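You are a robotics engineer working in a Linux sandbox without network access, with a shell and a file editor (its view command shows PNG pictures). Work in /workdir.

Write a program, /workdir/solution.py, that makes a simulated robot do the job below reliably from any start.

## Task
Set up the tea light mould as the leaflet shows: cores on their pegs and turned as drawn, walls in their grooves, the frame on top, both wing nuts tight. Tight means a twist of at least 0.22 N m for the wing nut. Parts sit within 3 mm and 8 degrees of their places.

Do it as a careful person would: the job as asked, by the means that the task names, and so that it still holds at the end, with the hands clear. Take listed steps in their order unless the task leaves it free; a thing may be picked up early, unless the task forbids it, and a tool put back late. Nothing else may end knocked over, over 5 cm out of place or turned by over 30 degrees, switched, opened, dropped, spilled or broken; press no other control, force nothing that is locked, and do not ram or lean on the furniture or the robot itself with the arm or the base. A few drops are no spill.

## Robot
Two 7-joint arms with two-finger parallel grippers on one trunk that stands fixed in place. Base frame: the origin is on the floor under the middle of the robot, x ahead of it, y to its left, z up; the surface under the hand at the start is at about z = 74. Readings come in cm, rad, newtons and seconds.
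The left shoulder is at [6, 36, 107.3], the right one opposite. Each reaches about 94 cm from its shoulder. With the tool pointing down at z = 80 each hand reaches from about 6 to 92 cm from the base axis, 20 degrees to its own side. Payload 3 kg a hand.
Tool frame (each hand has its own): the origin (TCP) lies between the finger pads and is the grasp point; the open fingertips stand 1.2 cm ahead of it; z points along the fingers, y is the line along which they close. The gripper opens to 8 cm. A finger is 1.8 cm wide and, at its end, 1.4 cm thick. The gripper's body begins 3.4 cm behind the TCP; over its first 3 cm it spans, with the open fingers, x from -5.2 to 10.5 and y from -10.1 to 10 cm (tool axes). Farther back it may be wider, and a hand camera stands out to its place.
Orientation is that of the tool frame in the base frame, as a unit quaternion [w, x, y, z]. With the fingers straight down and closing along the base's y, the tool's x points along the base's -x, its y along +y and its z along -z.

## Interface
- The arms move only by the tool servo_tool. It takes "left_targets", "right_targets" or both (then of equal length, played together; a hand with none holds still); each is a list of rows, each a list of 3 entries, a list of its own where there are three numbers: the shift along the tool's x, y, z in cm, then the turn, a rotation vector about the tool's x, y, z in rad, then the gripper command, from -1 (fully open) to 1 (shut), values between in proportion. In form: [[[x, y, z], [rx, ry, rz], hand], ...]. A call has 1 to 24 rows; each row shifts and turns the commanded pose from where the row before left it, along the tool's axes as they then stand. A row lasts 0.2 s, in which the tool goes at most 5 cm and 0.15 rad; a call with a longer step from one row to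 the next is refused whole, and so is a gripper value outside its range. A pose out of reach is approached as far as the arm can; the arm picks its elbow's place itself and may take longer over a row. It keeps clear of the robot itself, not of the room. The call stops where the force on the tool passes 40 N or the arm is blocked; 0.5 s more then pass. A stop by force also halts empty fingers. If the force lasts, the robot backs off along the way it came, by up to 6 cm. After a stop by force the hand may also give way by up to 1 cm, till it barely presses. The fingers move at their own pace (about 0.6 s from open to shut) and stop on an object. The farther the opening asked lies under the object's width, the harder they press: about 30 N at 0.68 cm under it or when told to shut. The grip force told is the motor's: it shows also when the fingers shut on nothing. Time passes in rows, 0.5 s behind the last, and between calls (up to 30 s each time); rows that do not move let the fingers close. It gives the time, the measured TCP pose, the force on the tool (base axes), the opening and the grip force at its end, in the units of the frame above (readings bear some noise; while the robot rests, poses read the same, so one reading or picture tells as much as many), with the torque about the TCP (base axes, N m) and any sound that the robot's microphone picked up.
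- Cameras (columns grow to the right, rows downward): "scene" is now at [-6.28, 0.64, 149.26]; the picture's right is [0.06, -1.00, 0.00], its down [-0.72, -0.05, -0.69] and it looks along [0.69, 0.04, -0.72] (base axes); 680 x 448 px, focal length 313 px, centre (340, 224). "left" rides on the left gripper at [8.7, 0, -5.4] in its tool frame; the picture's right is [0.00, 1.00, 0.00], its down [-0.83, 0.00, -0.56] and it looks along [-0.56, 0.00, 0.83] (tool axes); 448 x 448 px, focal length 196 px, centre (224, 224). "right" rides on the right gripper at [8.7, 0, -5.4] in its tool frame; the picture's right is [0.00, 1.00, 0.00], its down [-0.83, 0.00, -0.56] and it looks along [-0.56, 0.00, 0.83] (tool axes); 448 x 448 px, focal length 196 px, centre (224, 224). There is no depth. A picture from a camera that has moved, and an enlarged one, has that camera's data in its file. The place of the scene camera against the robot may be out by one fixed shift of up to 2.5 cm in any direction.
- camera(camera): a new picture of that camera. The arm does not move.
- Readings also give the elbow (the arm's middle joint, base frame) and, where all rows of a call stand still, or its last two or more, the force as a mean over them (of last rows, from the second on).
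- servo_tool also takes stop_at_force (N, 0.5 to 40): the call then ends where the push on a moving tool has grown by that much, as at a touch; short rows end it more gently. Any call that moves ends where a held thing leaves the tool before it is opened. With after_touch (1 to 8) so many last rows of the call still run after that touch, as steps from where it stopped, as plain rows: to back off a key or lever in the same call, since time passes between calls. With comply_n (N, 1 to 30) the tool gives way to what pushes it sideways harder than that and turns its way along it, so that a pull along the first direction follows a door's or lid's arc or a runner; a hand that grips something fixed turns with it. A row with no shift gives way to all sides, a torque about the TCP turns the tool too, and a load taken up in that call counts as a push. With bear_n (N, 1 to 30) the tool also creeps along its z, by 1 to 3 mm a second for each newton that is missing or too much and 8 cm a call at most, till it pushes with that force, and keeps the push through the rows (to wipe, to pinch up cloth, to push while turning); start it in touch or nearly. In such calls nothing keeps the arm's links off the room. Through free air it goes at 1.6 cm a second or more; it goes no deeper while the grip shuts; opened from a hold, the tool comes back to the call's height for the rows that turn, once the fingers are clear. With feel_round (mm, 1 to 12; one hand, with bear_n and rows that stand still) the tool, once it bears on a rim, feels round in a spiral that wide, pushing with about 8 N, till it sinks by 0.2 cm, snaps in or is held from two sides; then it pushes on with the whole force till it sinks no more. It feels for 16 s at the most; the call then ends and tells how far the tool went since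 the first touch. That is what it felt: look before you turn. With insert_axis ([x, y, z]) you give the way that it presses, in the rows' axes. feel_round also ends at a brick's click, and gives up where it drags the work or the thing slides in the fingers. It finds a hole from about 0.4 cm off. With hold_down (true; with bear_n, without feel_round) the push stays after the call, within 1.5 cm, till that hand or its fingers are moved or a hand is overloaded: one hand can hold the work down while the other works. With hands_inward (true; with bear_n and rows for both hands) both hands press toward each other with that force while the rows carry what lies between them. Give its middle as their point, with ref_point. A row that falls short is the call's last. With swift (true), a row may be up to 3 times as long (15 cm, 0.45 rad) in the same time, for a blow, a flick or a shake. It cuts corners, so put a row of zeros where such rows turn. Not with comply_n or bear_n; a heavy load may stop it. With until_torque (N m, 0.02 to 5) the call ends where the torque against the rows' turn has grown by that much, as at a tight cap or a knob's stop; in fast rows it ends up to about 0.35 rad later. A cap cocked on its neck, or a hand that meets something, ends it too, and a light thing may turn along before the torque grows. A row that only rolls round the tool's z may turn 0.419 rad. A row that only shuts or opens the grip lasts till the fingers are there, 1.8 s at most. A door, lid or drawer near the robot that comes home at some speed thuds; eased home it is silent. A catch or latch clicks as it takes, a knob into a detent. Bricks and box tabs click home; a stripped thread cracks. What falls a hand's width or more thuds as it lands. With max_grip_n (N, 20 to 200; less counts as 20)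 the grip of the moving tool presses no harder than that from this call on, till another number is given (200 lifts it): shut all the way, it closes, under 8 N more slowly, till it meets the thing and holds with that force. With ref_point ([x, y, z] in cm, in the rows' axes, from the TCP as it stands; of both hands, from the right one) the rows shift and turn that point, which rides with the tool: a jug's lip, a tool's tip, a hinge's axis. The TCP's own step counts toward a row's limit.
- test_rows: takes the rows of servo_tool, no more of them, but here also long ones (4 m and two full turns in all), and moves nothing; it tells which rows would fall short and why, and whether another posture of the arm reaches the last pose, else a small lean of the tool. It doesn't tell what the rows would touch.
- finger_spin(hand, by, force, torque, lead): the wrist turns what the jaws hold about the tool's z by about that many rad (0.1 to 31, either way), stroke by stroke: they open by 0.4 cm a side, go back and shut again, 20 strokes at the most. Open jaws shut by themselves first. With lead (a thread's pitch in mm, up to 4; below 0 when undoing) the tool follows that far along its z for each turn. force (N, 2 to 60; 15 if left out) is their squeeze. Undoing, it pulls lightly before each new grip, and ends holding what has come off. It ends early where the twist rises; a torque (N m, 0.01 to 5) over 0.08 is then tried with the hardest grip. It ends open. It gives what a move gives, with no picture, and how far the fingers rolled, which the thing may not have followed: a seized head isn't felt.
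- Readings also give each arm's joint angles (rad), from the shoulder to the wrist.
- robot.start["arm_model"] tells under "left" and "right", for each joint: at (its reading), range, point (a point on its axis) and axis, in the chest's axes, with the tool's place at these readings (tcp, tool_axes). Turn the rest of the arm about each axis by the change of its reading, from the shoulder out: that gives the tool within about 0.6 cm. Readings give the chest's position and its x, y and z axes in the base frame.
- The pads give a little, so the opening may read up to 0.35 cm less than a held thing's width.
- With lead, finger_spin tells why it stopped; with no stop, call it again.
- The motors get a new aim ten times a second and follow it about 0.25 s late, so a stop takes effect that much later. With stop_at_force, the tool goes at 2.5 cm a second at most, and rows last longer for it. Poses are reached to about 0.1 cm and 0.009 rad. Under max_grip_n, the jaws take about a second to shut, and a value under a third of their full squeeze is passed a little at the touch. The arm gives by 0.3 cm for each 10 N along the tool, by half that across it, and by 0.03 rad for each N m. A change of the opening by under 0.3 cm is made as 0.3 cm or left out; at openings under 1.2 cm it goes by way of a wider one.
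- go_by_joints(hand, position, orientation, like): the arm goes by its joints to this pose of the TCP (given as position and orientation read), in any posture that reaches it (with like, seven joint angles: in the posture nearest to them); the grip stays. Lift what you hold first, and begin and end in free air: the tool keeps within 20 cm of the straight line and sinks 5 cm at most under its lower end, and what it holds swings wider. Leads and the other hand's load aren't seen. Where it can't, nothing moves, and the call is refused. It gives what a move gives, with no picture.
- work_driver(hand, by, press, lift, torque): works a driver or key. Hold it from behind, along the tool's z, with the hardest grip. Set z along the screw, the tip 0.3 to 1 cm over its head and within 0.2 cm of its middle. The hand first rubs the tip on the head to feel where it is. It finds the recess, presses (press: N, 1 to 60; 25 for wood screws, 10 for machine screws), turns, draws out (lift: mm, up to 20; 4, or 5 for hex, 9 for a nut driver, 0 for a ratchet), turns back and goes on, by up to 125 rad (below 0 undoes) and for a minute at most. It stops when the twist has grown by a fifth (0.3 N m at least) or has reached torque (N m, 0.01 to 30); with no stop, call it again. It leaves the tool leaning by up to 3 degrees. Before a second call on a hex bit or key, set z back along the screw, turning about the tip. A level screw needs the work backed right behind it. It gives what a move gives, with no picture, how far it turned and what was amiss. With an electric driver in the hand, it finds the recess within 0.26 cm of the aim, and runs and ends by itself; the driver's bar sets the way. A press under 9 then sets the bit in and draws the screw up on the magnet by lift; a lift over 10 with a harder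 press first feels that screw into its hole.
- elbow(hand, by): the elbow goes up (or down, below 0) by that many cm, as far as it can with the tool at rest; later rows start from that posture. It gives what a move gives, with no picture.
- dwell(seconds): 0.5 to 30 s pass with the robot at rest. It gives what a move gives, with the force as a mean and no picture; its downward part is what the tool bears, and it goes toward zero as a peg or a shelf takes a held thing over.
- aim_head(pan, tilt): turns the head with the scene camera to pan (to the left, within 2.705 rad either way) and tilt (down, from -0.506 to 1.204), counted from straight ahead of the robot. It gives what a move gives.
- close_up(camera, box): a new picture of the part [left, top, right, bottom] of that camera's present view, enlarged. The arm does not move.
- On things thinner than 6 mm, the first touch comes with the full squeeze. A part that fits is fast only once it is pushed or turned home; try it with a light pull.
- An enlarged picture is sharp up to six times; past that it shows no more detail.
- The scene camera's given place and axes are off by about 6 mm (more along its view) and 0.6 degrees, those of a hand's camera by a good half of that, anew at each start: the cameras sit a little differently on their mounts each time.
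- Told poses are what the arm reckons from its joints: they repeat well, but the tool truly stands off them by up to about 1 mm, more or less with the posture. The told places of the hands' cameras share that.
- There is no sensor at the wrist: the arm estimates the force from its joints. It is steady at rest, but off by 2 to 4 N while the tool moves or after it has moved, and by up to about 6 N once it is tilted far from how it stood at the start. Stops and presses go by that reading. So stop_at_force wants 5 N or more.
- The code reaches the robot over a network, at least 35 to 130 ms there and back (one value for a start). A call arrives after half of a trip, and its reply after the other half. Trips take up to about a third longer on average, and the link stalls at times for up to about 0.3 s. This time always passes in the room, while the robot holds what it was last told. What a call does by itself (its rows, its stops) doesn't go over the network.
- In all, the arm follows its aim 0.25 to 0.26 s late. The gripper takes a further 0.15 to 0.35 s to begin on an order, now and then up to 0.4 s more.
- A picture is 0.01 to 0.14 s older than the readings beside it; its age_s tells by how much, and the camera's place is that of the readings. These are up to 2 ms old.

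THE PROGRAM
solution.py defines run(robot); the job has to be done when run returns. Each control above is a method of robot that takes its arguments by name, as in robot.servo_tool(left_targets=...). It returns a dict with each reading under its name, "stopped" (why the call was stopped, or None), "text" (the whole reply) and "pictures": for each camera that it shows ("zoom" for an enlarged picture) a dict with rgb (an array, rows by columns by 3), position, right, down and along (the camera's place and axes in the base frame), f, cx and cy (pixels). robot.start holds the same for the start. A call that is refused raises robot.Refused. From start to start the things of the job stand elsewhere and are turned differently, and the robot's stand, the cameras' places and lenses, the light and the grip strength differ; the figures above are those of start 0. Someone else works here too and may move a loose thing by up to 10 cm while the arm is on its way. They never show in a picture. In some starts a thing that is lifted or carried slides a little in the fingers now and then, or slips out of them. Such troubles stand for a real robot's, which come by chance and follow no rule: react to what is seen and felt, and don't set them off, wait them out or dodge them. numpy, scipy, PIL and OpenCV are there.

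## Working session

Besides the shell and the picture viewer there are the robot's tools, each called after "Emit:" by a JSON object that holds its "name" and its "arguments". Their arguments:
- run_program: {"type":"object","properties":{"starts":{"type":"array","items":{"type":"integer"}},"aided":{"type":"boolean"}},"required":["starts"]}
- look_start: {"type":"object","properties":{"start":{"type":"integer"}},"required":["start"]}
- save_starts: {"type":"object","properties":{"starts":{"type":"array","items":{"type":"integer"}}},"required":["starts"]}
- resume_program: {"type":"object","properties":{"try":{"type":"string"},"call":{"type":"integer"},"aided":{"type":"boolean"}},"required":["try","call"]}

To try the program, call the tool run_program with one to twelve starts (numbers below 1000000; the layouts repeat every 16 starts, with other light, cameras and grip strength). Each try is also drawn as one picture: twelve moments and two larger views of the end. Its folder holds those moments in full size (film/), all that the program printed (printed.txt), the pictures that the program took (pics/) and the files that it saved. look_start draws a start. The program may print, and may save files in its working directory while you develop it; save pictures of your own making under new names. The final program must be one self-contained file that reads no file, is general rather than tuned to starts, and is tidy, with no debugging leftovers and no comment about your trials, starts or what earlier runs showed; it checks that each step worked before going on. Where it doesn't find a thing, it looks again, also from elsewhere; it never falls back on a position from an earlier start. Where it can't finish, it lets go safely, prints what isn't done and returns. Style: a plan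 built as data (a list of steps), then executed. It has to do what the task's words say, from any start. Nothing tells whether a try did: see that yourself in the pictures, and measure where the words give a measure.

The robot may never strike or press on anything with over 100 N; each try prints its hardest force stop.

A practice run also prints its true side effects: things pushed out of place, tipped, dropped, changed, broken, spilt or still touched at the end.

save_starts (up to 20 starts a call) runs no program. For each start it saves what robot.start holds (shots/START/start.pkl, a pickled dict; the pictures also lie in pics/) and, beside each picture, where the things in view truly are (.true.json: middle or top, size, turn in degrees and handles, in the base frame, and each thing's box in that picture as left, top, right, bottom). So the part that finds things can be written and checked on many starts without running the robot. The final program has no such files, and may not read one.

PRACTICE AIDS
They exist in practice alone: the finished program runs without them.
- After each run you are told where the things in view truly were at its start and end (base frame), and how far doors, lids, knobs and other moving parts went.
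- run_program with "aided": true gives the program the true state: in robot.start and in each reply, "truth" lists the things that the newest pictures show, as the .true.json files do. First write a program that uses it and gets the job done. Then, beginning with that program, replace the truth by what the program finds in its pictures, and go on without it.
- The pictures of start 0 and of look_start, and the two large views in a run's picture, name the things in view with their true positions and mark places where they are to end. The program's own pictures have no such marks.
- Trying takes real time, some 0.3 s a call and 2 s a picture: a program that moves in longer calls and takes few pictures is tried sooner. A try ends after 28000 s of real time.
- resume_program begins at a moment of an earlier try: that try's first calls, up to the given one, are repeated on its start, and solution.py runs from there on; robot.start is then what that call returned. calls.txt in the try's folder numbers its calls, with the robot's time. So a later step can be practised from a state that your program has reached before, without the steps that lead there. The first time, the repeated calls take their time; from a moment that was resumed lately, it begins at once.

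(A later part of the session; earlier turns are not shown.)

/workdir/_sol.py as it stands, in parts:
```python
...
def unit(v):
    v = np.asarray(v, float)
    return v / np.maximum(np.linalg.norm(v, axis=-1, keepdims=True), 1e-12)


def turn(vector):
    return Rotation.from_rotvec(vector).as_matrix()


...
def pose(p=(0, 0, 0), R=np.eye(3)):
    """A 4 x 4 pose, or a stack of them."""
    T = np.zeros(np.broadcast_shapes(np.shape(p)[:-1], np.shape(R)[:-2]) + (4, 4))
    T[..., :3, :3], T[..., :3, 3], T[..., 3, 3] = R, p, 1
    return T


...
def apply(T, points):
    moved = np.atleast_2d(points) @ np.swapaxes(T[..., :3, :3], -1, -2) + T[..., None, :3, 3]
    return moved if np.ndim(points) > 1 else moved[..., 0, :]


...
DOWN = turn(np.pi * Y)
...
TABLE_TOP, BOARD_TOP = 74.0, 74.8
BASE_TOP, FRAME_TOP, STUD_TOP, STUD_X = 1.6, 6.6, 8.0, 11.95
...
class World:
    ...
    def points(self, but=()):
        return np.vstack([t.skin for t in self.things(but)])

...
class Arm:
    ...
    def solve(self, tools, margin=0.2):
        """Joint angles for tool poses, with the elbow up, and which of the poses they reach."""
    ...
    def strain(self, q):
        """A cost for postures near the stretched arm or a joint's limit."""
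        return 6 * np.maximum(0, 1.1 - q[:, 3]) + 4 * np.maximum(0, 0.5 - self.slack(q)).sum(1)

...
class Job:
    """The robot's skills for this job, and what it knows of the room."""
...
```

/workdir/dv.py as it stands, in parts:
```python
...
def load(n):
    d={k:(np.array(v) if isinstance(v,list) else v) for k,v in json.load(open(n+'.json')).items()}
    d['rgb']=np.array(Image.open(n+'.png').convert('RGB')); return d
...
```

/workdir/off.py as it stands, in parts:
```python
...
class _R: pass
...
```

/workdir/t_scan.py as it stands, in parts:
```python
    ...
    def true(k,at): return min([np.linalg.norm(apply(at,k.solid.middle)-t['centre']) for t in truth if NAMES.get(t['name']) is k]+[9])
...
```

```bash
cd /workdir; cat src/e_arm.py src/d_world.py
```

```text
# ---------------------------------------------------------------- the arms

PALM_FRONT = Solid(PALM.pieces[:1], step=3)
# Balls that hold an arm: share of the way from elbow to wrist, offset towards the trunk, radius.
LINKS = np.array([(0, -5.5, 6), (0, 5.5, 6), (0.2, 0, 6), (0.4, 0, 6), (0.6, 2, 6), (0.8, 7, 5), (1, 7, 5.5),
                  (1, 0, 7.5)])
GRIP_FORCE = 35
FELL_SHORT = "the arm fell short"


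class Trouble(Exception):
    """A step did not go as meant."""


class Lost(Trouble):
    """A thing is not where it was thought to be."""

    def __init__(self, thing, how="is not where it was"):
        super().__init__(f"the {thing.kind.name} {how}")
        self.thing = thing


class Load:
    """A thing in a hand: grasp is the tool's pose in the thing's own axes."""

    def __init__(self, thing, grasp, width):
        self.thing, self.grasp, self.width = thing, grasp, width


class Arm:
    """One arm with its gripper and camera, and a model of its joints."""

    def __init__(self, robot, side, readings):
        self.robot, self.side, self.readings = robot, side, readings
        self.sign = 1 if side == "left" else -1
        model = robot.start["arm_model"][side]
        chest = pose(robot.start["chest position"], np.transpose(robot.start["chest axes"]))
        self.points, self.axes = apply(chest, model["point"]), unit(model["axis"]) @ chest[:3, :3].T
        self.zero_tool = chest @ pose(model["tcp"], np.transpose(model["tool_axes"]))
        self.zero, self.limits = np.array(model["at"]), np.array(model["range"])
        self.aim, self.opening, self.load = self.tool, FULL_GAP, None
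        self.mount, self.cast = np.eye(4), colour_cast(robot.start["pictures"][side])

    # ------------------------------------------------------------ readings

    @property
    def tool(self):
        w, x, y, z = self.readings[self.side + "_orientation"]
        return pose(self.readings[self.side + "_position"], Rotation.from_quat([x, y, z, w]).as_matrix())

    @property
    def gap(self):
        return self.readings[self.side + "_finger_gap"]

    @property
    def order(self):
        return float(1 - self.opening / 4)

    @property
    def joints(self):
        return np.array(self.readings[self.side + "_joint angles"])

    @property
    def bodies(self):
        return [(PALM_FRONT, self.tool)] + [(FINGER, T) for T in finger_poses(self.tool, self.gap)]

    def holding(self):
        """The present grasp, as the one offer to move the load."""
        return {self: (self.load.grasp[None], np.array([self.load.width]), np.zeros(1))}

    # ------------------------------------------------------------ the model

    def forward(self, q):
        """Tool poses, and each joint's point and axis, for rows of joint angles."""
        T, points, axes = np.eye(4), [], []
        for k in range(7):
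            R = turn(np.outer(q[:, k] - self.zero[k], self.axes[k]))
            T = T @ pose(self.points[k] - R @ self.points[k], R)
            points.append(apply(T, self.points[k]))
            axes.append(T[:, :3, :3] @ self.axes[k])
        return T @ self.zero_tool, np.stack(points, 1), np.stack(axes, 1)

    def solve(self, tools, margin=0.2):
        """Joint angles for tool poses, with the elbow up, and which of the poses they reach."""
        home = np.array([0, 0.3, 0, 2.0, 0, 0.7, 0])
        q = np.tile(home, (len(tools), 1))
        for turn_number in range(30):
            T, points, axes = self.forward(q)
            z = T[:, :3, 2]
            miss = np.c_[(tools - T)[:, :3, 3] / 30, np.cross(z, tools[:, :3, 2])]
            turning = axes - z[:, None] * np.sum(axes * z[:, None], -1, keepdims=True)
            J = np.concatenate([np.cross(axes, T[:, None, :3, 3] - points) / 30, turning], -1)[:, :6]
            pull = (home - q)[:, :6] * (0.3 if turn_number < 22 else 0)
            want = miss - np.einsum("njk,nj->nk", J, pull)
            normal = np.swapaxes(J, 1, 2) @ J + 0.003 * np.eye(6)
            step = pull + (J @ np.linalg.solve(normal, want[..., None]))[..., 0]
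            q[:, :6] += step / np.maximum(1, np.abs(step).max(1, keepdims=True) / 0.4)
            q = q.clip(self.limits[:, 0] + 0.06, self.limits[:, 1] - 0.06)
            q[:, 3] = q[:, 3].clip(0.6, None)
        roll = np.arctan2(np.sum(np.cross(T[:, :3, 0], tools[:, :3, 0]) * axes[:, 6], -1),
                          np.sum(T[:, :3, 0] * tools[:, :3, 0], -1))
        middle, half = self.limits[6].mean(), np.ptp(self.limits[6]) / 2
        q[:, 6] = middle + (roll - middle + np.pi) % (2 * np.pi) - np.pi
        return q, (np.linalg.norm(miss, axis=1) < 0.006) & (np.abs(q[:, 6] - middle) < half - margin)

    def track(self, tools):
        """The joint angles with which the arm will follow the poses: it moves its joints least."""
        rows = [self.joints]
        for tool in np.repeat(tools, 2, axis=0):
            T, points, axes = (v[0] for v in self.forward(rows[-1][None]))
            J = np.c_[np.cross(axes, T[:3, 3] - points), 30 * axes].T
            rows.append(rows[-1] + np.linalg.pinv(J) @ (difference(tool, T) * np.repeat((1, 30), 3)))
        return np.array(rows[2::2])

    def roll_room(self):
        """How far the tool can still roll backwards and forwards about its z."""
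        room = np.abs(self.limits[6] - self.joints[6]) - 0.2
        return room if self.axes[6] @ self.zero_tool[:3, 2] > 0 else room[::-1]

    def slack(self, q):
        return np.minimum(q - self.limits[:, 0], self.limits[:, 1] - q)

    def strain(self, q):
        """A cost for postures near the stretched arm or a joint's limit."""
        return 6 * np.maximum(0, 1.1 - q[:, 3]) + 4 * np.maximum(0, 0.5 - self.slack(q)).sum(1)

    def links(self, q):
        """The middles of the balls of LINKS."""
        _, points, axes = self.forward(q)
        return np.stack([(1 - s) * points[:, 3] + s * points[:, 5] - self.sign * aside * axes[:, 5 if s else 3]
                         for s, aside, _ in LINKS], 1)

    def skin(self, tool=None, q=None):
        """Points on the hand and the arm, as they stand or at a pose."""
        tool, q = (self.tool, self.joints) if tool is None else (tool, q)
        ball = unit(lattice(1, 1, 1, step=0.5))
        arm = self.links(q[None])[0][:, None] + LINKS[:, 2, None, None] * ball
        hand = [apply(tool, PALM.skin)] + [apply(T, FINGER.skin) for T in finger_poses(tool, self.gap)]
        return np.vstack(hand + list(arm))

    # ------------------------------------------------------------ moving

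    def call(self, name, **arguments):
        reply = getattr(self.robot, name)(**arguments)
        self.readings.update(reply)
        if self.load is not None:
            self.load.thing.pose = self.tool @ inverse(self.load.grasp)
        return reply

    def rows(self, poses):
        steps = [inverse(A) @ B for A, B in zip(poses, poses[1:])]
        return {self.side + "_targets": [[T[:3, 3].tolist(), turn_vector(T[:3, :3]).tolist(), self.order]
                                         for T in steps]}

    def can_follow(self, path):
        some = np.unique(np.linspace(0, len(path) - 1, 25).round().astype(int))
        reply = self.robot.test_rows(**self.rows([path[k] for k in some]))
        return "row" not in str(reply.get(self.side + " hand would fall short"))

    def follow(self, path, step=4.5, **options):
        """Moves through the poses; tells why it stopped early, if it did."""
        poses = [self.aim]
        for goal in path:
            poses += between(poses[-1], goal, step, 0.135 if self.load is None else 0.1)
        for first in range(0, len(poses) - 1, 24):
            stopped = self.stretch(poses[first:first + 25], **options)
            if stopped:
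                return stopped
        return None

    def stretch(self, poses, **options):
        """One call's worth of poses; a small miss at their end is made up for once."""
        goal = poses[-1]
        for _ in range(2):
            stopped = self.call("servo_tool", **self.rows([self.aim, *poses[1:]]), **options)["stopped"]
            distance, angle = apart(self.tool, goal)
            there = not stopped and distance < 0.3 and angle < 0.03
            self.aim = nudged(goal, 0.3 * difference(self.tool, goal)) if there else self.tool
            self.check_load()
            if there or stopped or distance > 2 or angle > 0.2:
                break
            poses = [self.aim, *between(self.aim, goal, 1.0, 0.1)]
        return stopped or (None if distance < 0.5 and angle < 0.05 else FELL_SHORT)

    def check_load(self):
        if self.load is not None and self.gap < self.load.width - 0.7:
            thing, self.load = self.load.thing, None
            raise Lost(thing, "slipped out of the fingers")

    def arrives(self, path, step=4.5, **options):
        """Moves through the poses, none of which should touch; tells whether the arm reached that far."""
        stopped = self.follow(path, step, **options)
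        if stopped and stopped != FELL_SHORT:
            raise Trouble(f"a move of the {self.side} arm ended early: {stopped}")
        return not stopped

    def go(self, *path, **options):
        if not self.arrives(path, **options):
            raise Trouble(f"the {self.side} arm fell short")

    def straighten(self):
        """Brings the elbow back on top, from where it has wandered, with the tool where it is."""
        q, reached = self.solve(self.aim[None], margin=0)
        count = int(np.abs(q[0] - self.joints).max() / 0.25 + 0.2) * reached[0]
        x, y, z, w = Rotation.from_matrix(self.aim[:3, :3]).as_quat().tolist()
        for like in np.linspace(self.joints, q[0], count + 1)[1:]:
            with contextlib.suppress(self.robot.Refused):
                self.call("go_by_joints", hand=self.side, position=self.aim[:3, 3].tolist(),
                          orientation=[w, x, y, z], like=like.tolist())
            self.check_load()

    def press(self, force, rub=(), **options):
        """Creeps straight down till the tool bears with the force, and rubs along by the given shifts."""
        rows = [[(shift @ self.tool[:3, :3]).tolist(), [0, 0, 0], self.order] for shift in [0 * Z] * 5 + list(rub)]
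        self.call("servo_tool", **{self.side + "_targets": rows}, bear_n=force,
                  insert_axis=(-self.tool[2, :3]).tolist(), **options)
        self.aim = self.tool
        self.check_load()

    def roll(self, angle, step=0.4, **options):
        """Rolls the tool about its z; tells how far it came, and why it stopped early, if it did."""
        count, goal = int(np.clip(np.ceil(abs(angle) / step), 1, 24)), self.aim @ pose(R=turn(angle * Z))
        rows = [[[0, 0, 0], [0, 0, angle / count], self.order]] * count
        halfway = self.tool @ pose(R=turn(angle / 2 * Z))
        stopped = self.call("servo_tool", **{self.side + "_targets": rows}, **options)["stopped"]
        self.aim = self.tool if stopped or apart(self.tool, goal)[1] > 0.05 else goal
        return angle / 2 + turn_vector((inverse(halfway) @ self.tool)[:3, :3])[2], stopped

    def set_gap(self, gap, **options):
        self.opening = min(gap, FULL_GAP)
        still = [[[0, 0, 0], [0, 0, 0], self.order]] * 3
        self.call("servo_tool", **{self.side + "_targets": still}, **options)

    def shut(self):
        self.set_gap(0, max_grip_n=GRIP_FORCE)

    # ------------------------------------------------------------ looking

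    def view(self, about=None, radius=0.0):
        """The hand camera's picture, or its enlarged part that shows a ball."""
        if about is None:
            picture = self.call("camera", camera=self.side)["pictures"][self.side]
        else:
            local = apply(inverse(self.tool @ CAMERA @ self.mount), about)
            scale = CAMERA_FOCUS / max(local[2], 1.0)
            half = np.clip(radius * scale * np.linalg.norm(local) / max(local[2], 1.0), 38, CAMERA_SIZE / 2)
            u, v = np.clip(CAMERA_SIZE / 2 + scale * local[:2], half, CAMERA_SIZE - half)
            frame = [int(u - half), int(v - half), int(u + half), int(v + half)]
            picture = self.call("close_up", camera=self.side, box=frame)["pictures"]["zoom"]
        return View(picture, self.cast, self.mount, self.bodies)
# ---------------------------------------------------------------- what stands where

ON_BOARD = spread(1, 0.01, 0.002, 0.3)


class World:
    """The board, the leaflet, the side wall, the mould's base and the parts, as last seen."""

    def __init__(self):
        self.board = self.leaflet = self.base = None
        self.wall_y = -np.inf
        self.loose, self.placed, self.not_found = [], [], []

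    def things(self, but=()):
        known = [self.leaflet, self.base] + self.placed + self.loose
        return [t for t in known if t is not None and t not in but]

    def bodies(self, but=()):
        return [t.body for t in self.things(but)]

    def points(self, but=()):
        return np.vstack([t.skin for t in self.things(but)])

    def seat(self, step):
        """Where a step's part belongs; for a cross wall, as the grooved walls stand."""
        seat = self.base.pose @ step.place
        walls = [t.pose for t in self.placed if t.kind is WALL]
        if step.kind is CROSS and len(walls) == 2:
            grooves = np.array([(x, 0.2, 4.5) for x in (-9, -3, 3, 9)])
            ends = [min(apply(at, grooves), key=lambda p: np.linalg.norm(p - seat[:3, 3])) for at in walls]
            ends = sorted(apply(inverse(seat), np.array(ends)) * (1, 1, 0), key=lambda p: p[1])
            seat = seat @ pose(np.mean(ends, axis=0), swing(Y, ends[1] - ends[0]))
        return seat

    def on_mould(self, thing):
        """How far a loose thing lies off the base, seen from above."""
        return BASE.plain.distance(apply(inverse(self.base.pose), thing.skin) * (1, 1, 0) + Z).min()

    def move_base(self, at):
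        """Sets the base's pose, and takes along what is mounted on it."""
        for thing in self.placed:
            thing.pose = at @ inverse(self.base.pose) @ thing.pose
        self.base.pose = at

    def inset(self, points):
        """How far within the board's rim the points lie, seen from above."""
        local = apply(inverse(self.board.pose), points)
        return (BOARD.solid.high[:2] - np.abs(local[..., :2])).min(-1)

    def before_board(self, point):
        """How far a point lies off the board towards the table's near edge."""
        return BOARD.solid.low[1] - apply(inverse(self.board.pose), point)[1]

    def floor(self, points, grow=0.0):
        return np.where(self.inset(points) > -grow, BOARD_TOP, TABLE_TOP)

    def headroom(self, points):
        """How far the points stay from the table, the board and the side wall."""
        board = np.maximum(points[..., 2] - BOARD_TOP, -self.inset(points))
        return np.minimum(np.minimum(board, points[..., 2] - TABLE_TOP), points[..., 1] - self.wall_y)

    def find_board(self, views):
        spots = lattice(45, 70, 0, step=1.0) + (60, 0, BOARD_TOP)
        purple = sum(v.sample(v.mask("purple"), spots).astype(int) for v in views)
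        purple = (purple > 0.5 * sum(v.shows(spots).astype(int) for v in views)).reshape(91, 141)
        _, labels, sizes, _ = cv2.connectedComponentsWithStats(purple.astype(np.uint8))
        if len(sizes) < 2 or sizes[1:, 4].max() < 600:
            return False
        spots = spots[labels.ravel() == 1 + sizes[1:, 4].argmax(), :2]
        (x, y), (a, b), angle = cv2.minAreaRect(spots.astype(np.float32))
        heading = (np.radians(angle + 90 * (a < b)) % np.pi) - np.pi
        at = pose((x, y, TABLE_TOP), turn(heading * Z))
        self.board = Thing(BOARD, fit(BOARD.solid, at, views, spread(3, 0.01, 0.001, 0.1), (2, 1, 0.6)))
        self.leaflet = Thing(LEAFLET, self.board.pose @ pose(36 * Y))
        return True

    def find_side_wall(self, views):
        """The table ends at a wall on the right, where its wood gives way to grey."""
        y = np.arange(self.board.middle[1] - 42, -100, -0.5)
        wood, seen = 0, 0
        for x in self.board.middle[0] + np.arange(-12, 13, 4):
            line = np.c_[np.full(len(y), x), y, np.full(len(y), TABLE_TOP)]
            for view in views:
                shown = view.shows(line) & view.clear(line)
                seen, wood = seen + shown, wood + (shown & view.sample(view.mask("wood"), line))
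        self.wall_y = y[np.argmax(np.cumsum(wood - 0.5 * seen))] + 1.0

    def find_leaflet(self, views):
        turns = turn(np.outer(np.radians(np.arange(-40, 41, 4)), Z)) @ self.board.pose[:3, :3]
        behind = apply(self.board.pose, 36 * Y)
        slopes = [outline_slopes(v, "grey", self.things([self.leaflet]), behind, 1.2)[:1] for v in views]
        poses, offsets = LEAFLET.lying(turns, *behind[:2], TABLE_TOP), lattice(14, 30, 0, step=1.0)
        scores = sweep(LEAFLET.solid, poses, offsets, views, slopes, count=120)
        self.leaflet = Thing(LEAFLET, best_poses(LEAFLET, poses, offsets, scores, 1)[0][0])

    def floors(self, spot, size):
        """The heights at which a thing of the size may lie about a spot: table, board or mould."""
        floors = {float(self.floor(spot, grow)) for grow in (-3, 3)}
        if self.base and BASE.plain.distance(apply(inverse(self.base.pose), spot) * (1, 1, 0)) < 2 + 0.4 * size:
            top = max([BOARD_TOP + 2.5] + [t.skin[:, 2].max() for t in self.placed if t.kind is not NUT])
            floors |= set(np.arange(BOARD_TOP + 0.75, top + 0.4, 0.75))
        return np.array(sorted(floors))

    def rest_search(self, kind, spot, half, step, views, slopes, count):
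        """The best outlines of a thing that lies level about a spot, with their scores."""
        poses = kind.lying(resting_turns(kind, 1.5 * step), *spot[:2], 0)
        lifts = np.outer(self.floors(spot, kind.solid.radius), Z)
        offsets = (lattice(half, half, 0, step=step) + lifts[:, None]).reshape(-1, 3)
        return best_poses(kind, poses, offsets, sweep(kind.plain, poses, offsets, views, slopes, 32), count)

    def outlines(self, kind, views, slopes, margin):
        """Poses at which wide views show an outline like the kind's, the clearest first."""
        spots = apply(self.board.pose, lattice(41 + margin, 17 + margin, 0, step=0.7) + 1.5 * Z)
        spots = spots[spots[:, 1] > self.wall_y + 2]
        if self.base:
            spots = np.vstack([spots, apply(self.base.pose, lattice(14, 6, 2.8, step=0.7) + 4.5 * Z)])
        rims = sum(v.sample(np.abs(sum(s)[1:-1, 1:-1]) > 0.4, spots).astype(int)
                   for v, s in zip(views, slopes))
        seen = sum(v.shows(spots).astype(int) for v in views)
        inward = circle(min(kind.solid.high[:2]), 8)[:, None]
        tiles = np.unique(np.round((spots[rims > 0.3 * seen, :2] + inward).reshape(-1, 2) / 6), axis=0)
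        found = []
        for x, y in 6 * tiles:
            spot = np.array([x, y, BOARD_TOP])
            showing = [(v, s) for v, s in zip(views, slopes) if v.shows(spot, -30)]
            if showing:
                found += self.rest_search(kind, spot, 3, 0.4 if kind is NUT else 0.5, *zip(*showing), 1)
        return [at for at, score in sorted(found, key=lambda f: -f[1]) if score > 0.25]

    def merit(self, kind, at, views, slopes):
        """How well wide views bear out a thing at the pose; less on the mould or where none was found."""
        others, skin = self.bodies(), apply(at, kind.plain.skin)
        shown = sum(np.mean(v.shows(skin) & v.clear(skin, others)) for v in views)
        rims = sweep(kind.plain, at[None], np.zeros((1, 3)), views, slopes)[0, 0]
        misses = sum(t.kind is kind and np.linalg.norm(t.middle - apply(at, kind.pivot)) < 2.5
                     for t in self.not_found)
        misses += self.base is not None and self.on_mould(Thing(kind, at)) < 0
        return Match(kind, at, views, others).edges * rims / (shown + 0.8) * 0.6 ** misses

    def scan(self, kind, count, views, margin, before=()):
        """Up to so many things of the kind that wide views show and the known ones leave unexplained.

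        One of those that were there before is kept if it is found where it was.
        """
        slopes = [outline_slopes(v, kind.colour, self.things(), self.board.middle, 0.45) for v in views]
        found = [(1.5 * self.merit(kind, t.pose, views, slopes), t) for t in before]
        for at in self.outlines(kind, views, slopes, margin):
            new = all(mismatch(kind, at, t.pose) > 1.2 for _, t in found)
            if len(found) < 2 * count + 10 and new and self.vacant(kind, at, []):
                at = fit(kind.plain, at, views, spread(1, 0.1, 0.01, 1), (0.6, 0.45, 0.3), self.bodies())
                found.append((self.merit(kind, at, views, slopes), Thing(kind, at)))
        things = []
        for merit, thing in sorted(found, key=lambda f: -f[0]):
            if merit > 0.03 and len(things) < count and self.vacant(kind, thing.pose, things):
                things.append(thing)
        return things

    def locate(self, thing, views):
        """The best match for a thing about where it was: as it was, lying level, or lying anyhow."""
        kind, known, near = thing.kind, self.things([thing]), thing.middle
        others, long = self.bodies([thing]), kind.solid.radius > 5
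        step, free = 0.4 if long else 0.25, spread(2, 1, 0.5, 1)

        def best(poses):
            matches = [refined(kind, at, views, others, free) for at in poses]
            return max(matches, key=lambda m: m.score - max(0, self.sunk(thing, m.pose) - 0.25))

        def slopes(cell):
            return [outline_slopes(v, kind.colour, known, near, cell) for v in views]

        starts = [at for at, _ in self.rest_search(kind, near, 3, step, views, slopes(step), 4)]
        match = best([thing.pose] + starts)
        if match.score < 0.62 or self.sunk(thing, match.pose) > 0.25:
            starts.append(match.pose)
            for width, count, cell in ((3.0, 1500, 0.7), (1.2, 800, 0.4), (0.4, 400, 0.25)):
                cell *= 1.4 if long else 1
                poses = np.vstack([starts] + [jostled(kind, at, width, count // len(starts)) for at in starts])
                offsets = lattice(*[(1 + (width > 2)) * cell] * 3, step=cell)
                scores = sweep(kind.plain, poses, offsets, views, slopes(cell))
                starts = [at for at, _ in best_poses(kind, poses, offsets, scores, 10)]
            match = best([match.pose] + starts)
        match = best_variant(kind, match.pose, views, others, thing.pose)
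        match = polished(kind, refined(kind, match.pose, views, others, free, 0.17), views, others, free)
        hover = self.headroom(apply(match.pose, kind.solid.corners)).min()
        for at, weights in ((self.laid(kind, match.pose), ON_BOARD),
                            (shifted(match.pose, -hover * Z), spread(1, 0.01, 0.1, 0.1))):
            if mismatch(kind, at, match.pose) < 0.45:
                resting = refined(kind, at, views, others, weights, 0.17)
                if resting.edges > match.edges - 0.06:
                    return resting
        return match

    def locate_fitted(self, step, thing, views):
        """The best match for a part in its place; for a nut, at any heading and height on its stud."""
        stud, others = self.seat(step)[:2, 3], self.bodies([thing])
        if step.kind is not NUT:
            weights = spread(0.2, 0.2, 0.03, 0.02)
            return polished(step.kind, tracked(step.kind, thing.pose, views, others, weights), views, others, weights)
        starts = [pose(np.r_[stud, BOARD_TOP + FRAME_TOP + height], turn(k * np.pi / 6 * Z))
                  for height in (0.1, 0.6) for k in range(6)]
        matches = [refined(NUT, at, views, others, spread(0.04, 0.3, 0.02, 0.5)) for at in starts]
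        return max(matches, key=lambda m: m.edges)

    def sunk(self, thing, at):
        """How deep a thing at the pose would stand in the table, the board or the mould."""
        skin = apply(at, thing.kind.solid.skin)
        solids = [t.body for t in [self.base] + self.placed if t is not thing]
        return -min([self.headroom(skin).min()] + [s.distance(apply(inverse(T), skin)).min() for s, T in solids])

    def laid(self, kind, at):
        """The nearest pose in which the kind lies level on the board or the table."""
        ups = np.array([v[:3, :3] @ R[2] for R in kind.rests for v in kind.alike]) @ at[:3, :3].T
        up, pivot = ups[ups[:, 2].argmax()], apply(at, kind.pivot)
        return kind.lying(swing(up, Z) @ at[:3, :3], *pivot[:2], self.floor(pivot))

    def vacant(self, kind, at, more):
        """Whether a thing of the kind could lie there beside those known."""
        pivot = apply(at, kind.pivot)
        points = np.vstack([t.skin for t in self.things() + more])
        at = shifted(at, np.outer((0, 0.8), Z))
        twins = [t for t in self.things() + more if t.kind is kind and np.linalg.norm(t.middle - pivot) < 1.8]
        return not twins and kind.solid.room(at, points).max() > -0.4
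```

```bash
cd /workdir; cat runs/049_start518/printed.txt; echo ----; cat runs/049_start522/printed.txt; echo ----; cat runs/049_start514/printed.txt; echo; cat runs/049_start512/printed.txt; ls runs/049_start518; head -5 runs/049_start518/calls.txt; wc -l runs/049_start518/calls.txt; cat dev.py dev_run.py build.py
```

```text
Trouble: the grooved wall slipped out of the fingers.
Trouble: the wing nut is not where it was.
Trouble: the wing nut is not where it was.
Trouble: the wing nut slipped out of the fingers.
Trouble: the wing nut slipped out of the fingers.
The mould is set up.
----
Trouble: the grooved wall slipped out of the fingers.
Trouble: the wing nut slipped out of the fingers.
The mould is set up.
----
Trouble: the right arm fell short.
Trouble: the right arm fell short.
Trouble: the right arm fell short.
Trouble: the right arm fell short.
The mould is set up.

Trouble: no clear way for the right arm.
Trouble: no clear way for the right arm.
Trouble: no clear way for the right arm.
Trouble: no clear way for the right arm.
Trouble: no clear way for the right arm.
Trouble: no clear way for the right arm.
Trouble: no clear way for the right arm.
Trouble: no clear way for the right arm.
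Trouble: no clear way for the right arm.
Trouble: no clear way for the right arm.
Trouble: no clear way for the right arm.
Trouble: no clear way for the right arm.
Trouble: no clear way for the right arm.
Not done: both wing nuts tight.
calls.txt
film
film.png
pics
printed.txt
solution.py
1 1.4 s servo_tool
2 3.2 s servo_tool
3 3.3 s camera
4 3.5 s test_rows
5 4.5 s servo_tool
1088 runs/049_start518/calls.txt
import time as _time, pickle as _pickle, traceback as _tb
from PIL import Image as _Image
np.set_printoptions(precision=2, suppress=True, linewidth=200)
_T0 = _time.time(); _N = [0]; _JOB = []
_LOG = open('log.txt', 'w')
def note(*a): print('%4.0f' % (_time.time() - _T0), *a, flush=True, file=_LOG)
def _overlay(name, kind, at, views, others):
    ims = []
    for v in views[:4]:
        im = v.rgb.astype(np.uint8).copy()
        e = Edges(v, kind.solid, at, 0.1, others); uv = v.project(e.p)[0]
        for (a, b), s in zip(uv, e.support): cv2.circle(im, (int(a * 16), int(b * 16)), 14, (0, 255, 0) if s > .5 else (255, 0, 0), -1, cv2.LINE_AA, 4)
        ims.append(cv2.resize(im, (448, 448)))
    _N[0] += 1; f = 'o%03d_%s_%s.jpg' % (_N[0], name, kind.name.split()[0]); _Image.fromarray(np.hstack(ims)).save(f, quality=88); return f
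def _slim(views):
    import copy
    out = []
    for v in views:
        v = copy.copy(v); v.blurs = {}; v.rgb = v.rgb.astype(np.uint8); v.shade = v.shade.astype(np.uint8); v.bodies = [('FINGER' if s is FINGER else 'PALM_FRONT', T) for s, T in v.bodies]; out.append(v.__dict__)
    return out
def _wstate(W):
    d = lambda t: t and (t.kind.name, t.pose, t.socket_seen)
    return dict(board=d(W.board), leaflet=d(W.leaflet), base=d(W.base), wall_y=W.wall_y, loose=[d(t) for t in W.loose], placed=[d(t) for t in W.placed])
def _keep(f, **k):
    _pickle.dump(dict(k, world=_wstate(_JOB[-1].world)), open(f[:-4] + '.pkl', 'wb'))
_tracked = tracked
def tracked(kind, at, views, others, weights, *k, **kw):
    m = _tracked(kind, at, views, others, weights, *k, **kw)
    if isinstance(kind, Assembly): kind.name, kind.pivot = BASE.name, BASE.pivot
    f = _overlay('tr', kind, m.pose, views, others); d = difference(m.pose @ pose(kind.pivot), at @ pose(kind.pivot))
    _keep(f, kind=kind.name, at=at, views=_slim(views), weights=weights)
    note('   ', f[:-4], 'e%.2f c%.2f' % (m.edges, m.colour), d[:3], np.degrees(d[3:]).round(1)); return m
_locate = World.locate
def _loc(self, thing, views, **k):
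    m = _locate(self, thing, views, **k); kind = thing.kind
    f = _overlay('loc', kind, m.pose, views, self.bodies([thing])); p = apply(m.pose, kind.pivot)
    _keep(f, kind=kind.name, at=thing.pose, views=_slim(views))
    note('   ', f[:-4], 'e%.2f c%.2f' % (m.edges, m.colour), p, 'moved', p - thing.middle, 'up', m.pose[2, :3], 'off level %.2f' % mismatch(kind, m.pose, self.laid(kind, m.pose))); return m
World.locate = _loc
_nm = Planner.next_move
def _next(self, thing, step, offers, *a, **k):
    m = _nm(self, thing, step, offers, *a, **k)
    if m.arm: note('  move', thing.kind.name, m.arm.side, 'cost %.1f w%.2f tilt %.0f>%.0f' % (m.cost, m.width, np.degrees(tilt(thing.pose @ m.grasp)), np.degrees(tilt(m.to @ m.grasp))), 'home' if m.home else m.to[:3, 3], 'grasp', m.grasp[:3, 3])
    return m
Planner.next_move = _next
def _wrap(cls, name, after):
    f = getattr(cls, name)
    def g(self, *a, **k):
        r = f(self, *a, **k); after(self, r, *a); return r
    setattr(cls, name, g)
_wrap(Job, '__init__', lambda j, r, *a: _JOB.append(j))
_wrap(Job, 'calibrate', lambda j, r, arm, *a: note('mount', arm.side, difference(arm.mount, np.eye(4)) * [1, 1, 1, 57, 57, 57], 'base', j.world.base.pose[:3, 3], 'yaw %.2f' % np.degrees(np.arctan2(*j.world.base.pose[1::-1, 0]))))
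_TRUTH = {}
def _fp(j, r, views):
    _N[0] += 1; _keep('o%03d_survey.jpg' % _N[0], kind='wing nut', at=None, views=_slim(views), truth=_TRUTH.get('all'))
_wrap(Job, 'find_parts', _fp)
_wrap(Job, 'find_parts', lambda j, r, *a: note('parts', ' '.join('%s(%.1f,%.1f)' % (t.kind.name[:4], *t.middle[:2]) for t in j.world.loose)))
_wrap(Arm, 'shut', lambda a, r: note('  gap %.2f' % a.gap, a.readings[a.side + '_grasp_force'], a.readings[a.side + '_force']))
_call = Arm.call
def _c(self, name, **k):
    q0 = self.joints; r = _call(self, name, **k)
    if name == 'go_by_joints' and (np.abs(q0 - self.joints).max() > 0.6 or np.abs(self.joints - k['like']).max() > 0.1): note('  gbj', self.side, q0, self.joints, np.array(k['like']))
    if r.get('truth'):
        _TRUTH['last'] = r['truth']
        if name == 'camera': _TRUTH['all'] = (_TRUTH.get('all', []) + [r['truth']])[-4:]
    if r.get('stopped') and 'as much as was asked' not in r['stopped']: note('  STOP', name, r['stopped'][:90], *([self.tool[:3, 3], self.joints, r[self.side + '_elbow'], r[self.side + '_force']] if 'sank' not in r['stopped'] else []))
    for line in r.get('text', '').splitlines():
        if any(w in line.lower() for w in ('sound', 'heard', 'thud', 'click', 'crack')): note('  SOUND', line[:120])
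    return r
Arm.call = _c
_KINDS = {k.name: k for k in (BASE, WALL, CROSS, FRAME, NUT, STAR, HEART, HEXAGON, BOARD, LEAFLET)}
_CALLS = [0]
class _Counting:
    def __init__(s, r): s.__dict__['r'] = r; s.__dict__['start'] = r.start
    def __getattr__(s, n):
        f = getattr(s.r, n)
        if not callable(f) or isinstance(f, type): return f
        def g(**k):
            _CALLS[0] += 1; return f(**k)
        return g
def _load_world(W, d):
    def t(x):
        th = Thing(_KINDS[x[0]], pose(x[1][:3, 3], Rotation.from_matrix(x[1][:3, :3]).as_matrix())); th.socket_seen = x[2]; return th
    W.board, W.leaflet, W.base, W.wall_y = t(d['board']), t(d['leaflet']), t(d['base']), d['wall_y']
    W.loose, W.placed = [t(x) for x in d['loose']], [t(x) for x in d['placed']]
def _checkpoint(job):
    W = job.world
    d = dict(world=_wstate(W), start={k: v for k, v in job.robot.start.items() if k != 'truth'}, readings={k: v for k, v in job.arms[0].readings.items() if k not in ('pictures', 'truth')}, calls=_CALLS[0], surveys=job.surveys,
             fitted={PLAN.index(s): W.placed.index(t) for s, t in job.fitted.items()},
             arms=[(a.mount, a.aim, a.opening, a.load and (W.loose.index(a.load.thing) if a.load.thing in W.loose else -1, a.load.grasp, a.load.width)) for a in job.arms])
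    _pickle.dump(d, open('cp%d.pkl' % _CALLS[0], 'wb')); return _CALLS[0]
def _restore(robot, d):
    robot.__dict__['start'] = d['start']; job = globals().get('_Job', Job)(robot); job.stock_taken = job.scene = True; job.arms[0].readings.update(d['readings']); _load_world(job.world, d['world']); _CALLS[0] = d['calls']; job.surveys = d['surveys']
    job.fitted = {PLAN[i]: job.world.placed[j] for i, j in d['fitted'].items()}
    for a, (m, aim, o, l) in zip(job.arms, d['arms']):
        a.mount, a.aim, a.opening = m, aim, o; a.load = l and Load(job.world.loose[l[0]], l[1], l[2])
    return job

def truth(*names): return [(t['name'][:5], t['centre'], t['yaw'], t['tilt'], t['foot_top_z'][0]) for t in _TRUTH.get('last', []) if any(n in t['name'] for n in names)]
def _calviews(arm, views): _keep('cal_%s_%d.jpg' % (arm.side, _CALLS[0]), kind='mould base', at=None, views=_slim(views), truth=_TRUTH.get('last'))
_run, _Job = run, Job
def _adv(cls):
    f = cls.advance
    def g(self, job):
        note('STEP', self.words, 'cp', _checkpoint(job)); return f(self, job)
    cls.advance = g
_adv(Fit); _adv(Tighten)
_wrap(Job, 'suspect', lambda j, r, t: note('TROUBLE', t, '@', ' '.join(f.name for f in _tb.extract_tb(t.__traceback__)[1:] if f.name not in 'g advance'), 'call', _CALLS[0]))
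_lf = World.locate_fitted
def _lfit(self, step, thing, views):
    m = _lf(self, step, thing, views); ok = m.edges > step.proof and step.accepts(self, m.pose)
    d = difference(m.pose @ pose(step.kind.pivot), self.base.pose @ step.place @ pose(step.kind.pivot))
    f = _overlay('fit', step.kind, m.pose, views, self.bodies([thing])) if not ok or m.edges < 0.55 else ''
    if f: _keep(f, kind=step.kind.name, at=thing.pose, views=_slim(views))
    note('  check', step.words[:14], 'e%.2f' % m.edges, d[:3], '%.2f' % mismatch(step.kind, m.pose, self.base.pose @ step.place), '' if ok else 'BAD', f); return m
World.locate_fitted = _lfit
def run(robot):
    global Job
    r = _Counting(robot)
    if 'CPS' in globals():
        CP = min(CPS.items(), key=lambda kv: np.abs(np.array(kv[0][:6]) - np.r_[robot.start['left_position'], robot.start['right_position']]).sum() + 0.01 * abs(kv[0][6] - robot.start['time']))[1]
        Job = lambda _: globals().get('PATCH', lambda j, s: j)(_restore(r, _pickle.loads(CP)), robot.start)
    try:
        if 'HOOK' in globals(): HOOK(r)
        _run(r)
        j = _JOB[-1]; note('END', len(j.fitted), j.tight, 'calls', _CALLS[0], 'sim', j.arms[0].readings['time'])
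    except Exception:
        note('CRASH', _tb.format_exc()[-900:])
import glob,sys
parts=[open(f).read().strip('\n') for f in sorted(glob.glob('/workdir/src/[a-y]_*.py'))]
src='\n\n\n'.join(parts)+'\n'
if __name__=='__main__':
    extra=''.join('\n\n'+open(a).read() for a in sys.argv[1:])
    if not extra: src=''.join(l for l in src.splitlines(True) if not l.strip().startswith(('note(','_calviews(')))
    open('/workdir/solution.py','w').write(src+extra)
    compile(src+extra,'solution.py','exec'); print(len(src.splitlines()),'lines')
else:
    open('/workdir/_sol.py','w').write(src)
```

```bash
cd /workdir; cat off.py; ls shots | tr '\n' ' '; ls shots/512 shots/512/pics; python3 - <<'E'
import json
d=json.load(open('/workdir/shots/512/pics/000_scene.true.json'))
print(type(d)); 
for t in (d if isinstance(d,list) else d.get('things',d)): print({k:t[k] for k in t if k in ('name','centre','yaw','middle','turn')})
E
```

```text
import build, pickle, numpy as np, glob, json, sys, time, os
src=open('/workdir/_sol.py').read()
exec(src)
_d=open('/workdir/dev.py').read()
exec(_d[_d.index('_KINDS = '):])
from PIL import Image
np.set_printoptions(precision=2,suppress=True,linewidth=200)
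def note(*a): print(*a)
class _R: pass
def job_at(f):
    d=pickle.load(open(f,'rb')); return _restore(_R(),d)
def unslim(vs):
    out=[]
    for d in vs:
        v=View.__new__(View); v.__dict__.update(d); v.rgb=v.rgb.astype(np.float32); v.bodies=[(globals()[s],T) for s,T in v.bodies]; v.drawn={}; out.append(v)
    return out
def shot(f):
    d=pickle.load(open(f,'rb')); W=World(); _load_world(W,d['world']); return _KINDS[d['kind']],d['at'],unslim(d['views']),W
def overlay(kind,at,views,others=()):
    ims=[]
    for v in views:
        im=v.rgb.astype(np.uint8).copy(); e=Edges(v,kind.solid,at,0.1,others); uv=v.project(e.p)[0]
        for (a,b),s in zip(uv,e.support): cv2.circle(im,(int(a*16),int(b*16)),14,(0,255,0) if s>.5 else (255,0,0),-1,cv2.LINE_AA,4)
        ims.append(cv2.resize(im,(448,448)))
    return np.hstack(ims)
0 1 10 100 101 102 103 104 105 106 107 108 109 11 110 111 112 113 114 115 116 117 118 119 12 120 121 122 123 124 125 126 127 128 129 13 130 131 132 133 134 135 136 137 138 139 14 15 2 3 4 5 512 514 6 7 8 9 shots/512:
pics
start.pkl

shots/512/pics:
000_left.json
000_left.png
000_left.true.json
000_right.json
000_right.png
000_right.true.json
000_scene.json
000_scene.png
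000_scene.true.json
<class 'dict'>
{'name': 'mould base', 'centre': [76.6, 14.8, 78.8], 'yaw': -89.0}
{'name': 'star core', 'centre': [56.2, -14.4, 76.1], 'yaw': -103.0}
{'name': 'heart core', 'centre': [65.1, 6.3, 76.1], 'yaw': 27.0}
{'name': 'hexagon core', 'centre': [47.6, -16.0, 76.1], 'yaw': -161.0}
{'name': 'grooved wall', 'centre': [72.4, 41.7, 77.0], 'yaw': 21.0}
{'name': 'grooved wall', 'centre': [72.8, -30.7, 77.0], 'yaw': -60.0}
{'name': 'cross wall', 'centre': [51.8, 5.0, 76.8], 'yaw': -179.0}
{'name': 'cross wall', 'centre': [51.0, 45.6, 76.8], 'yaw': 55.0}
{'name': 'cross wall', 'centre': [68.8, -0.5, 76.8], 'yaw': 19.0}
{'name': 'cross wall', 'centre': [71.7, -6.7, 76.8], 'yaw': -91.0}
{'name': 'clamp frame', 'centre': [55.7, 16.1, 75.3], 'yaw': -5.0}
{'name': 'wing nut', 'centre': [45.7, 35.8, 75.5], 'yaw': -167.0}
{'name': 'wing nut', 'centre': [60.6, -20.1, 75.5], 'yaw': 19.0}
{'name': 'work board', 'centre': [63.3, 10.0, 74.4], 'yaw': -89.0}
{'name': 'mould leaflet', 'centre': [98.4, 10.0, 87.3], 'yaw': -77.0}
```

```bash
cd /workdir; cat > /tmp/reach.py <<'E'
exec(open("off.py").read())
for s in list(range(16))+[512]:
    st=pickle.load(open(f'shots/{s}/start.pkl','rb'))
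    r=_R(); r.start=st; job=Job(r)
    d=json.load(open(f'shots/{s}/pics/000_scene.true.json')); d=d.get('things',d)
    b=[t for t in d if t['name']=='mould base'][0]; bo=[t for t in d if t['name']=='work board'][0]
    at=pose((*b['centre'][:2],BOARD_TOP),turn(np.radians(b['yaw'])*Z))
    studs=sorted(apply(at,np.array([(x,0,FRAME_TOP+1.5) for x in(-STUD_X,STUD_X)])),key=lambda p:-p[1])
    out=[]
    for arm,p in zip(job.arms,studs):
        q,ok=arm.solve(pose(np.array([p,p+6*Z]),DOWN),margin=-1)
        out.append((arm.side[0],round(np.linalg.norm((p-arm.points[0])[:2]),1),q[:,3].round(2),ok))
    print(s,b['centre'][:2],b['yaw'],bo['centre'][:2],bo['yaw'],out)
arm=job.arms[1]
for d in np.arange(70,83,1.0):
    p=arm.points[0]*(1,1,0)+d*unit((70,39,0))+83*Z; q,ok=arm.solve(pose(p[None],DOWN),margin=-1); print(d,q[0,3].round(2),ok, arm.strain(q))
E
PYTHONPATH=. python3 /tmp/reach.py
```

```text
Traceback (most recent call last):
  File "/tmp/reach.py", line 1, in <module>
    exec(open("off.py").read())
    ~~~~^^^^^^^^^^^^^^^^^^^^^^^
  File "<string>", line 3, in <module>
  File "<string>", line 10, in <module>
ModuleNotFoundError: No module named 'cv2'
```

```bash
cd /workdir; echo $PYTHONPATH; PYTHONPATH=.:$PYTHONPATH python3 /tmp/reach.py
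```

```text
0 [76.6, 14.8] -89.0 [63.4, 9.9] -89.0 [('l', np.float64(71.0), array([1.52, 1.52]), array([ True,  True])), ('r', np.float64(80.8), array([0.6, 0.6]), array([False, False]))]
1 [51.2, 9.9] -90.0 [51.2, 9.9] -90.0 [('l', np.float64(47.4), array([2.48, 2.49]), array([ True,  True])), ('r', np.float64(56.5), array([2.16, 2.16]), array([ True,  True]))]
2 [51.6, 0.8] -89.0 [51.6, 0.8] -89.0 [('l', np.float64(51.0), array([2.36, 2.36]), array([ True,  True])), ('r', np.float64(52.1), array([2.32, 2.33]), array([ True,  True]))]
3 [54.8, 3.0] -90.0 [54.8, 3.0] -90.0 [('l', np.float64(53.2), array([2.28, 2.29]), array([ True,  True])), ('r', np.float64(55.8), array([2.19, 2.19]), array([ True,  True]))]
4 [60.3, 8.6] -88.0 [60.3, 8.6] -88.0 [('l', np.float64(56.1), array([2.18, 2.18]), array([ True,  True])), ('r', np.float64(63.7), array([1.87, 1.87]), array([ True,  True]))]
5 [65.6, 0.0] -90.0 [65.6, 0.0] -90.0 [('l', np.float64(64.3), array([1.85, 1.85]), array([ True,  True])), ('r', np.float64(64.3), array([1.85, 1.85]), array([ True,  True]))]
6 [48.3, 3.3] -89.0 [48.3, 3.3] -89.0 [('l', np.float64(46.9), array([2.5, 2.5]), array([ True,  True])), ('r', np.float64(50.5), array([2.37, 2.38]), array([ True,  True]))]
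7 [56.2, 4.9] -92.0 [56.2, 4.9] -92.0 [('l', np.float64(54.1), array([2.25, 2.25]), array([ True,  True])), ('r', np.float64(57.6), array([2.12, 2.12]), array([ True,  True]))]
8 [52.9, 4.3] -93.0 [52.9, 4.3] -93.0 [('l', np.float64(51.5), array([2.34, 2.35]), array([ True,  True])), ('r', np.float64(54.3), array([2.24, 2.25]), array([ True,  True]))]
9 [60.4, 8.1] 63.0 [51.7, 7.4] -90.0 [('l', np.float64(62.3), array([1.93, 1.94]), array([ True,  True])), ('r', np.float64(59.3), array([2.05, 2.06]), array([ True,  True]))]
10 [65.8, 17.2] 113.0 [57.3, 11.3] -86.0 [('l', np.float64(55.7), array([2.19, 2.2 ]), array([ True,  True])), ('r', np.float64(77.0), array([1.11, 1.11]), array([ True,  True]))]
11 [69.0, -0.2] -83.0 [68.1, -2.8] -88.0 [('l', np.float64(66.2), array([1.76, 1.77]), array([ True,  True])), ('r', np.float64(68.7), array([1.64, 1.64]), array([ True,  True]))]
12 [51.8, 10.8] -86.0 [51.8, 10.8] -86.0 [('l', np.float64(46.9), array([2.5, 2.5]), array([ True,  True])), ('r', np.float64(58.2), array([2.09, 2.1 ]), array([ True,  True]))]
13 [53.7, -3.1] -82.0 [50.1, 0.2] -90.0 [('l', np.float64(53.5), array([2.27, 2.27]), array([ True,  True])), ('r', np.float64(53.6), array([2.27, 2.27]), array([ True,  True]))]
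14 [47.3, -9.3] 87.0 [46.6, 3.6] -91.0 [('l', np.float64(53.6), array([2.27, 2.27]), array([ True,  True])), ('r', np.float64(43.3), array([2.62, 2.62]), array([ True,  True]))]
15 [61.6, 4.3] -92.0 [61.6, 4.3] -92.0 [('l', np.float64(59.4), array([2.05, 2.05]), array([ True,  True])), ('r', np.float64(62.0), array([1.94, 1.95]), array([ True,  True]))]
512 [76.6, 14.8] -89.0 [63.3, 10.0] -89.0 [('l', np.float64(71.0), array([1.52, 1.52]), array([ True,  True])), ('r', np.float64(80.8), array([0.6, 0.6]), array([False, False]))]
70.0 1.57 [ True] [0.]
71.0 1.52 [ True] [0.]
72.0 1.46 [ True] [0.]
73.0 1.4 [ True] [0.]
74.0 1.34 [ True] [0.]
75.0 1.27 [ True] [0.]
76.0 1.19 [ True] [0.]
77.0 1.11 [ True] [0.]
78.0 1.01 [ True] [0.52]
79.0 0.9 [ True] [1.22]
80.0 0.74 [ True] [2.18]
81.0 0.6 [False] [3.48]
82.0 0.6 [False] [3.4]
```

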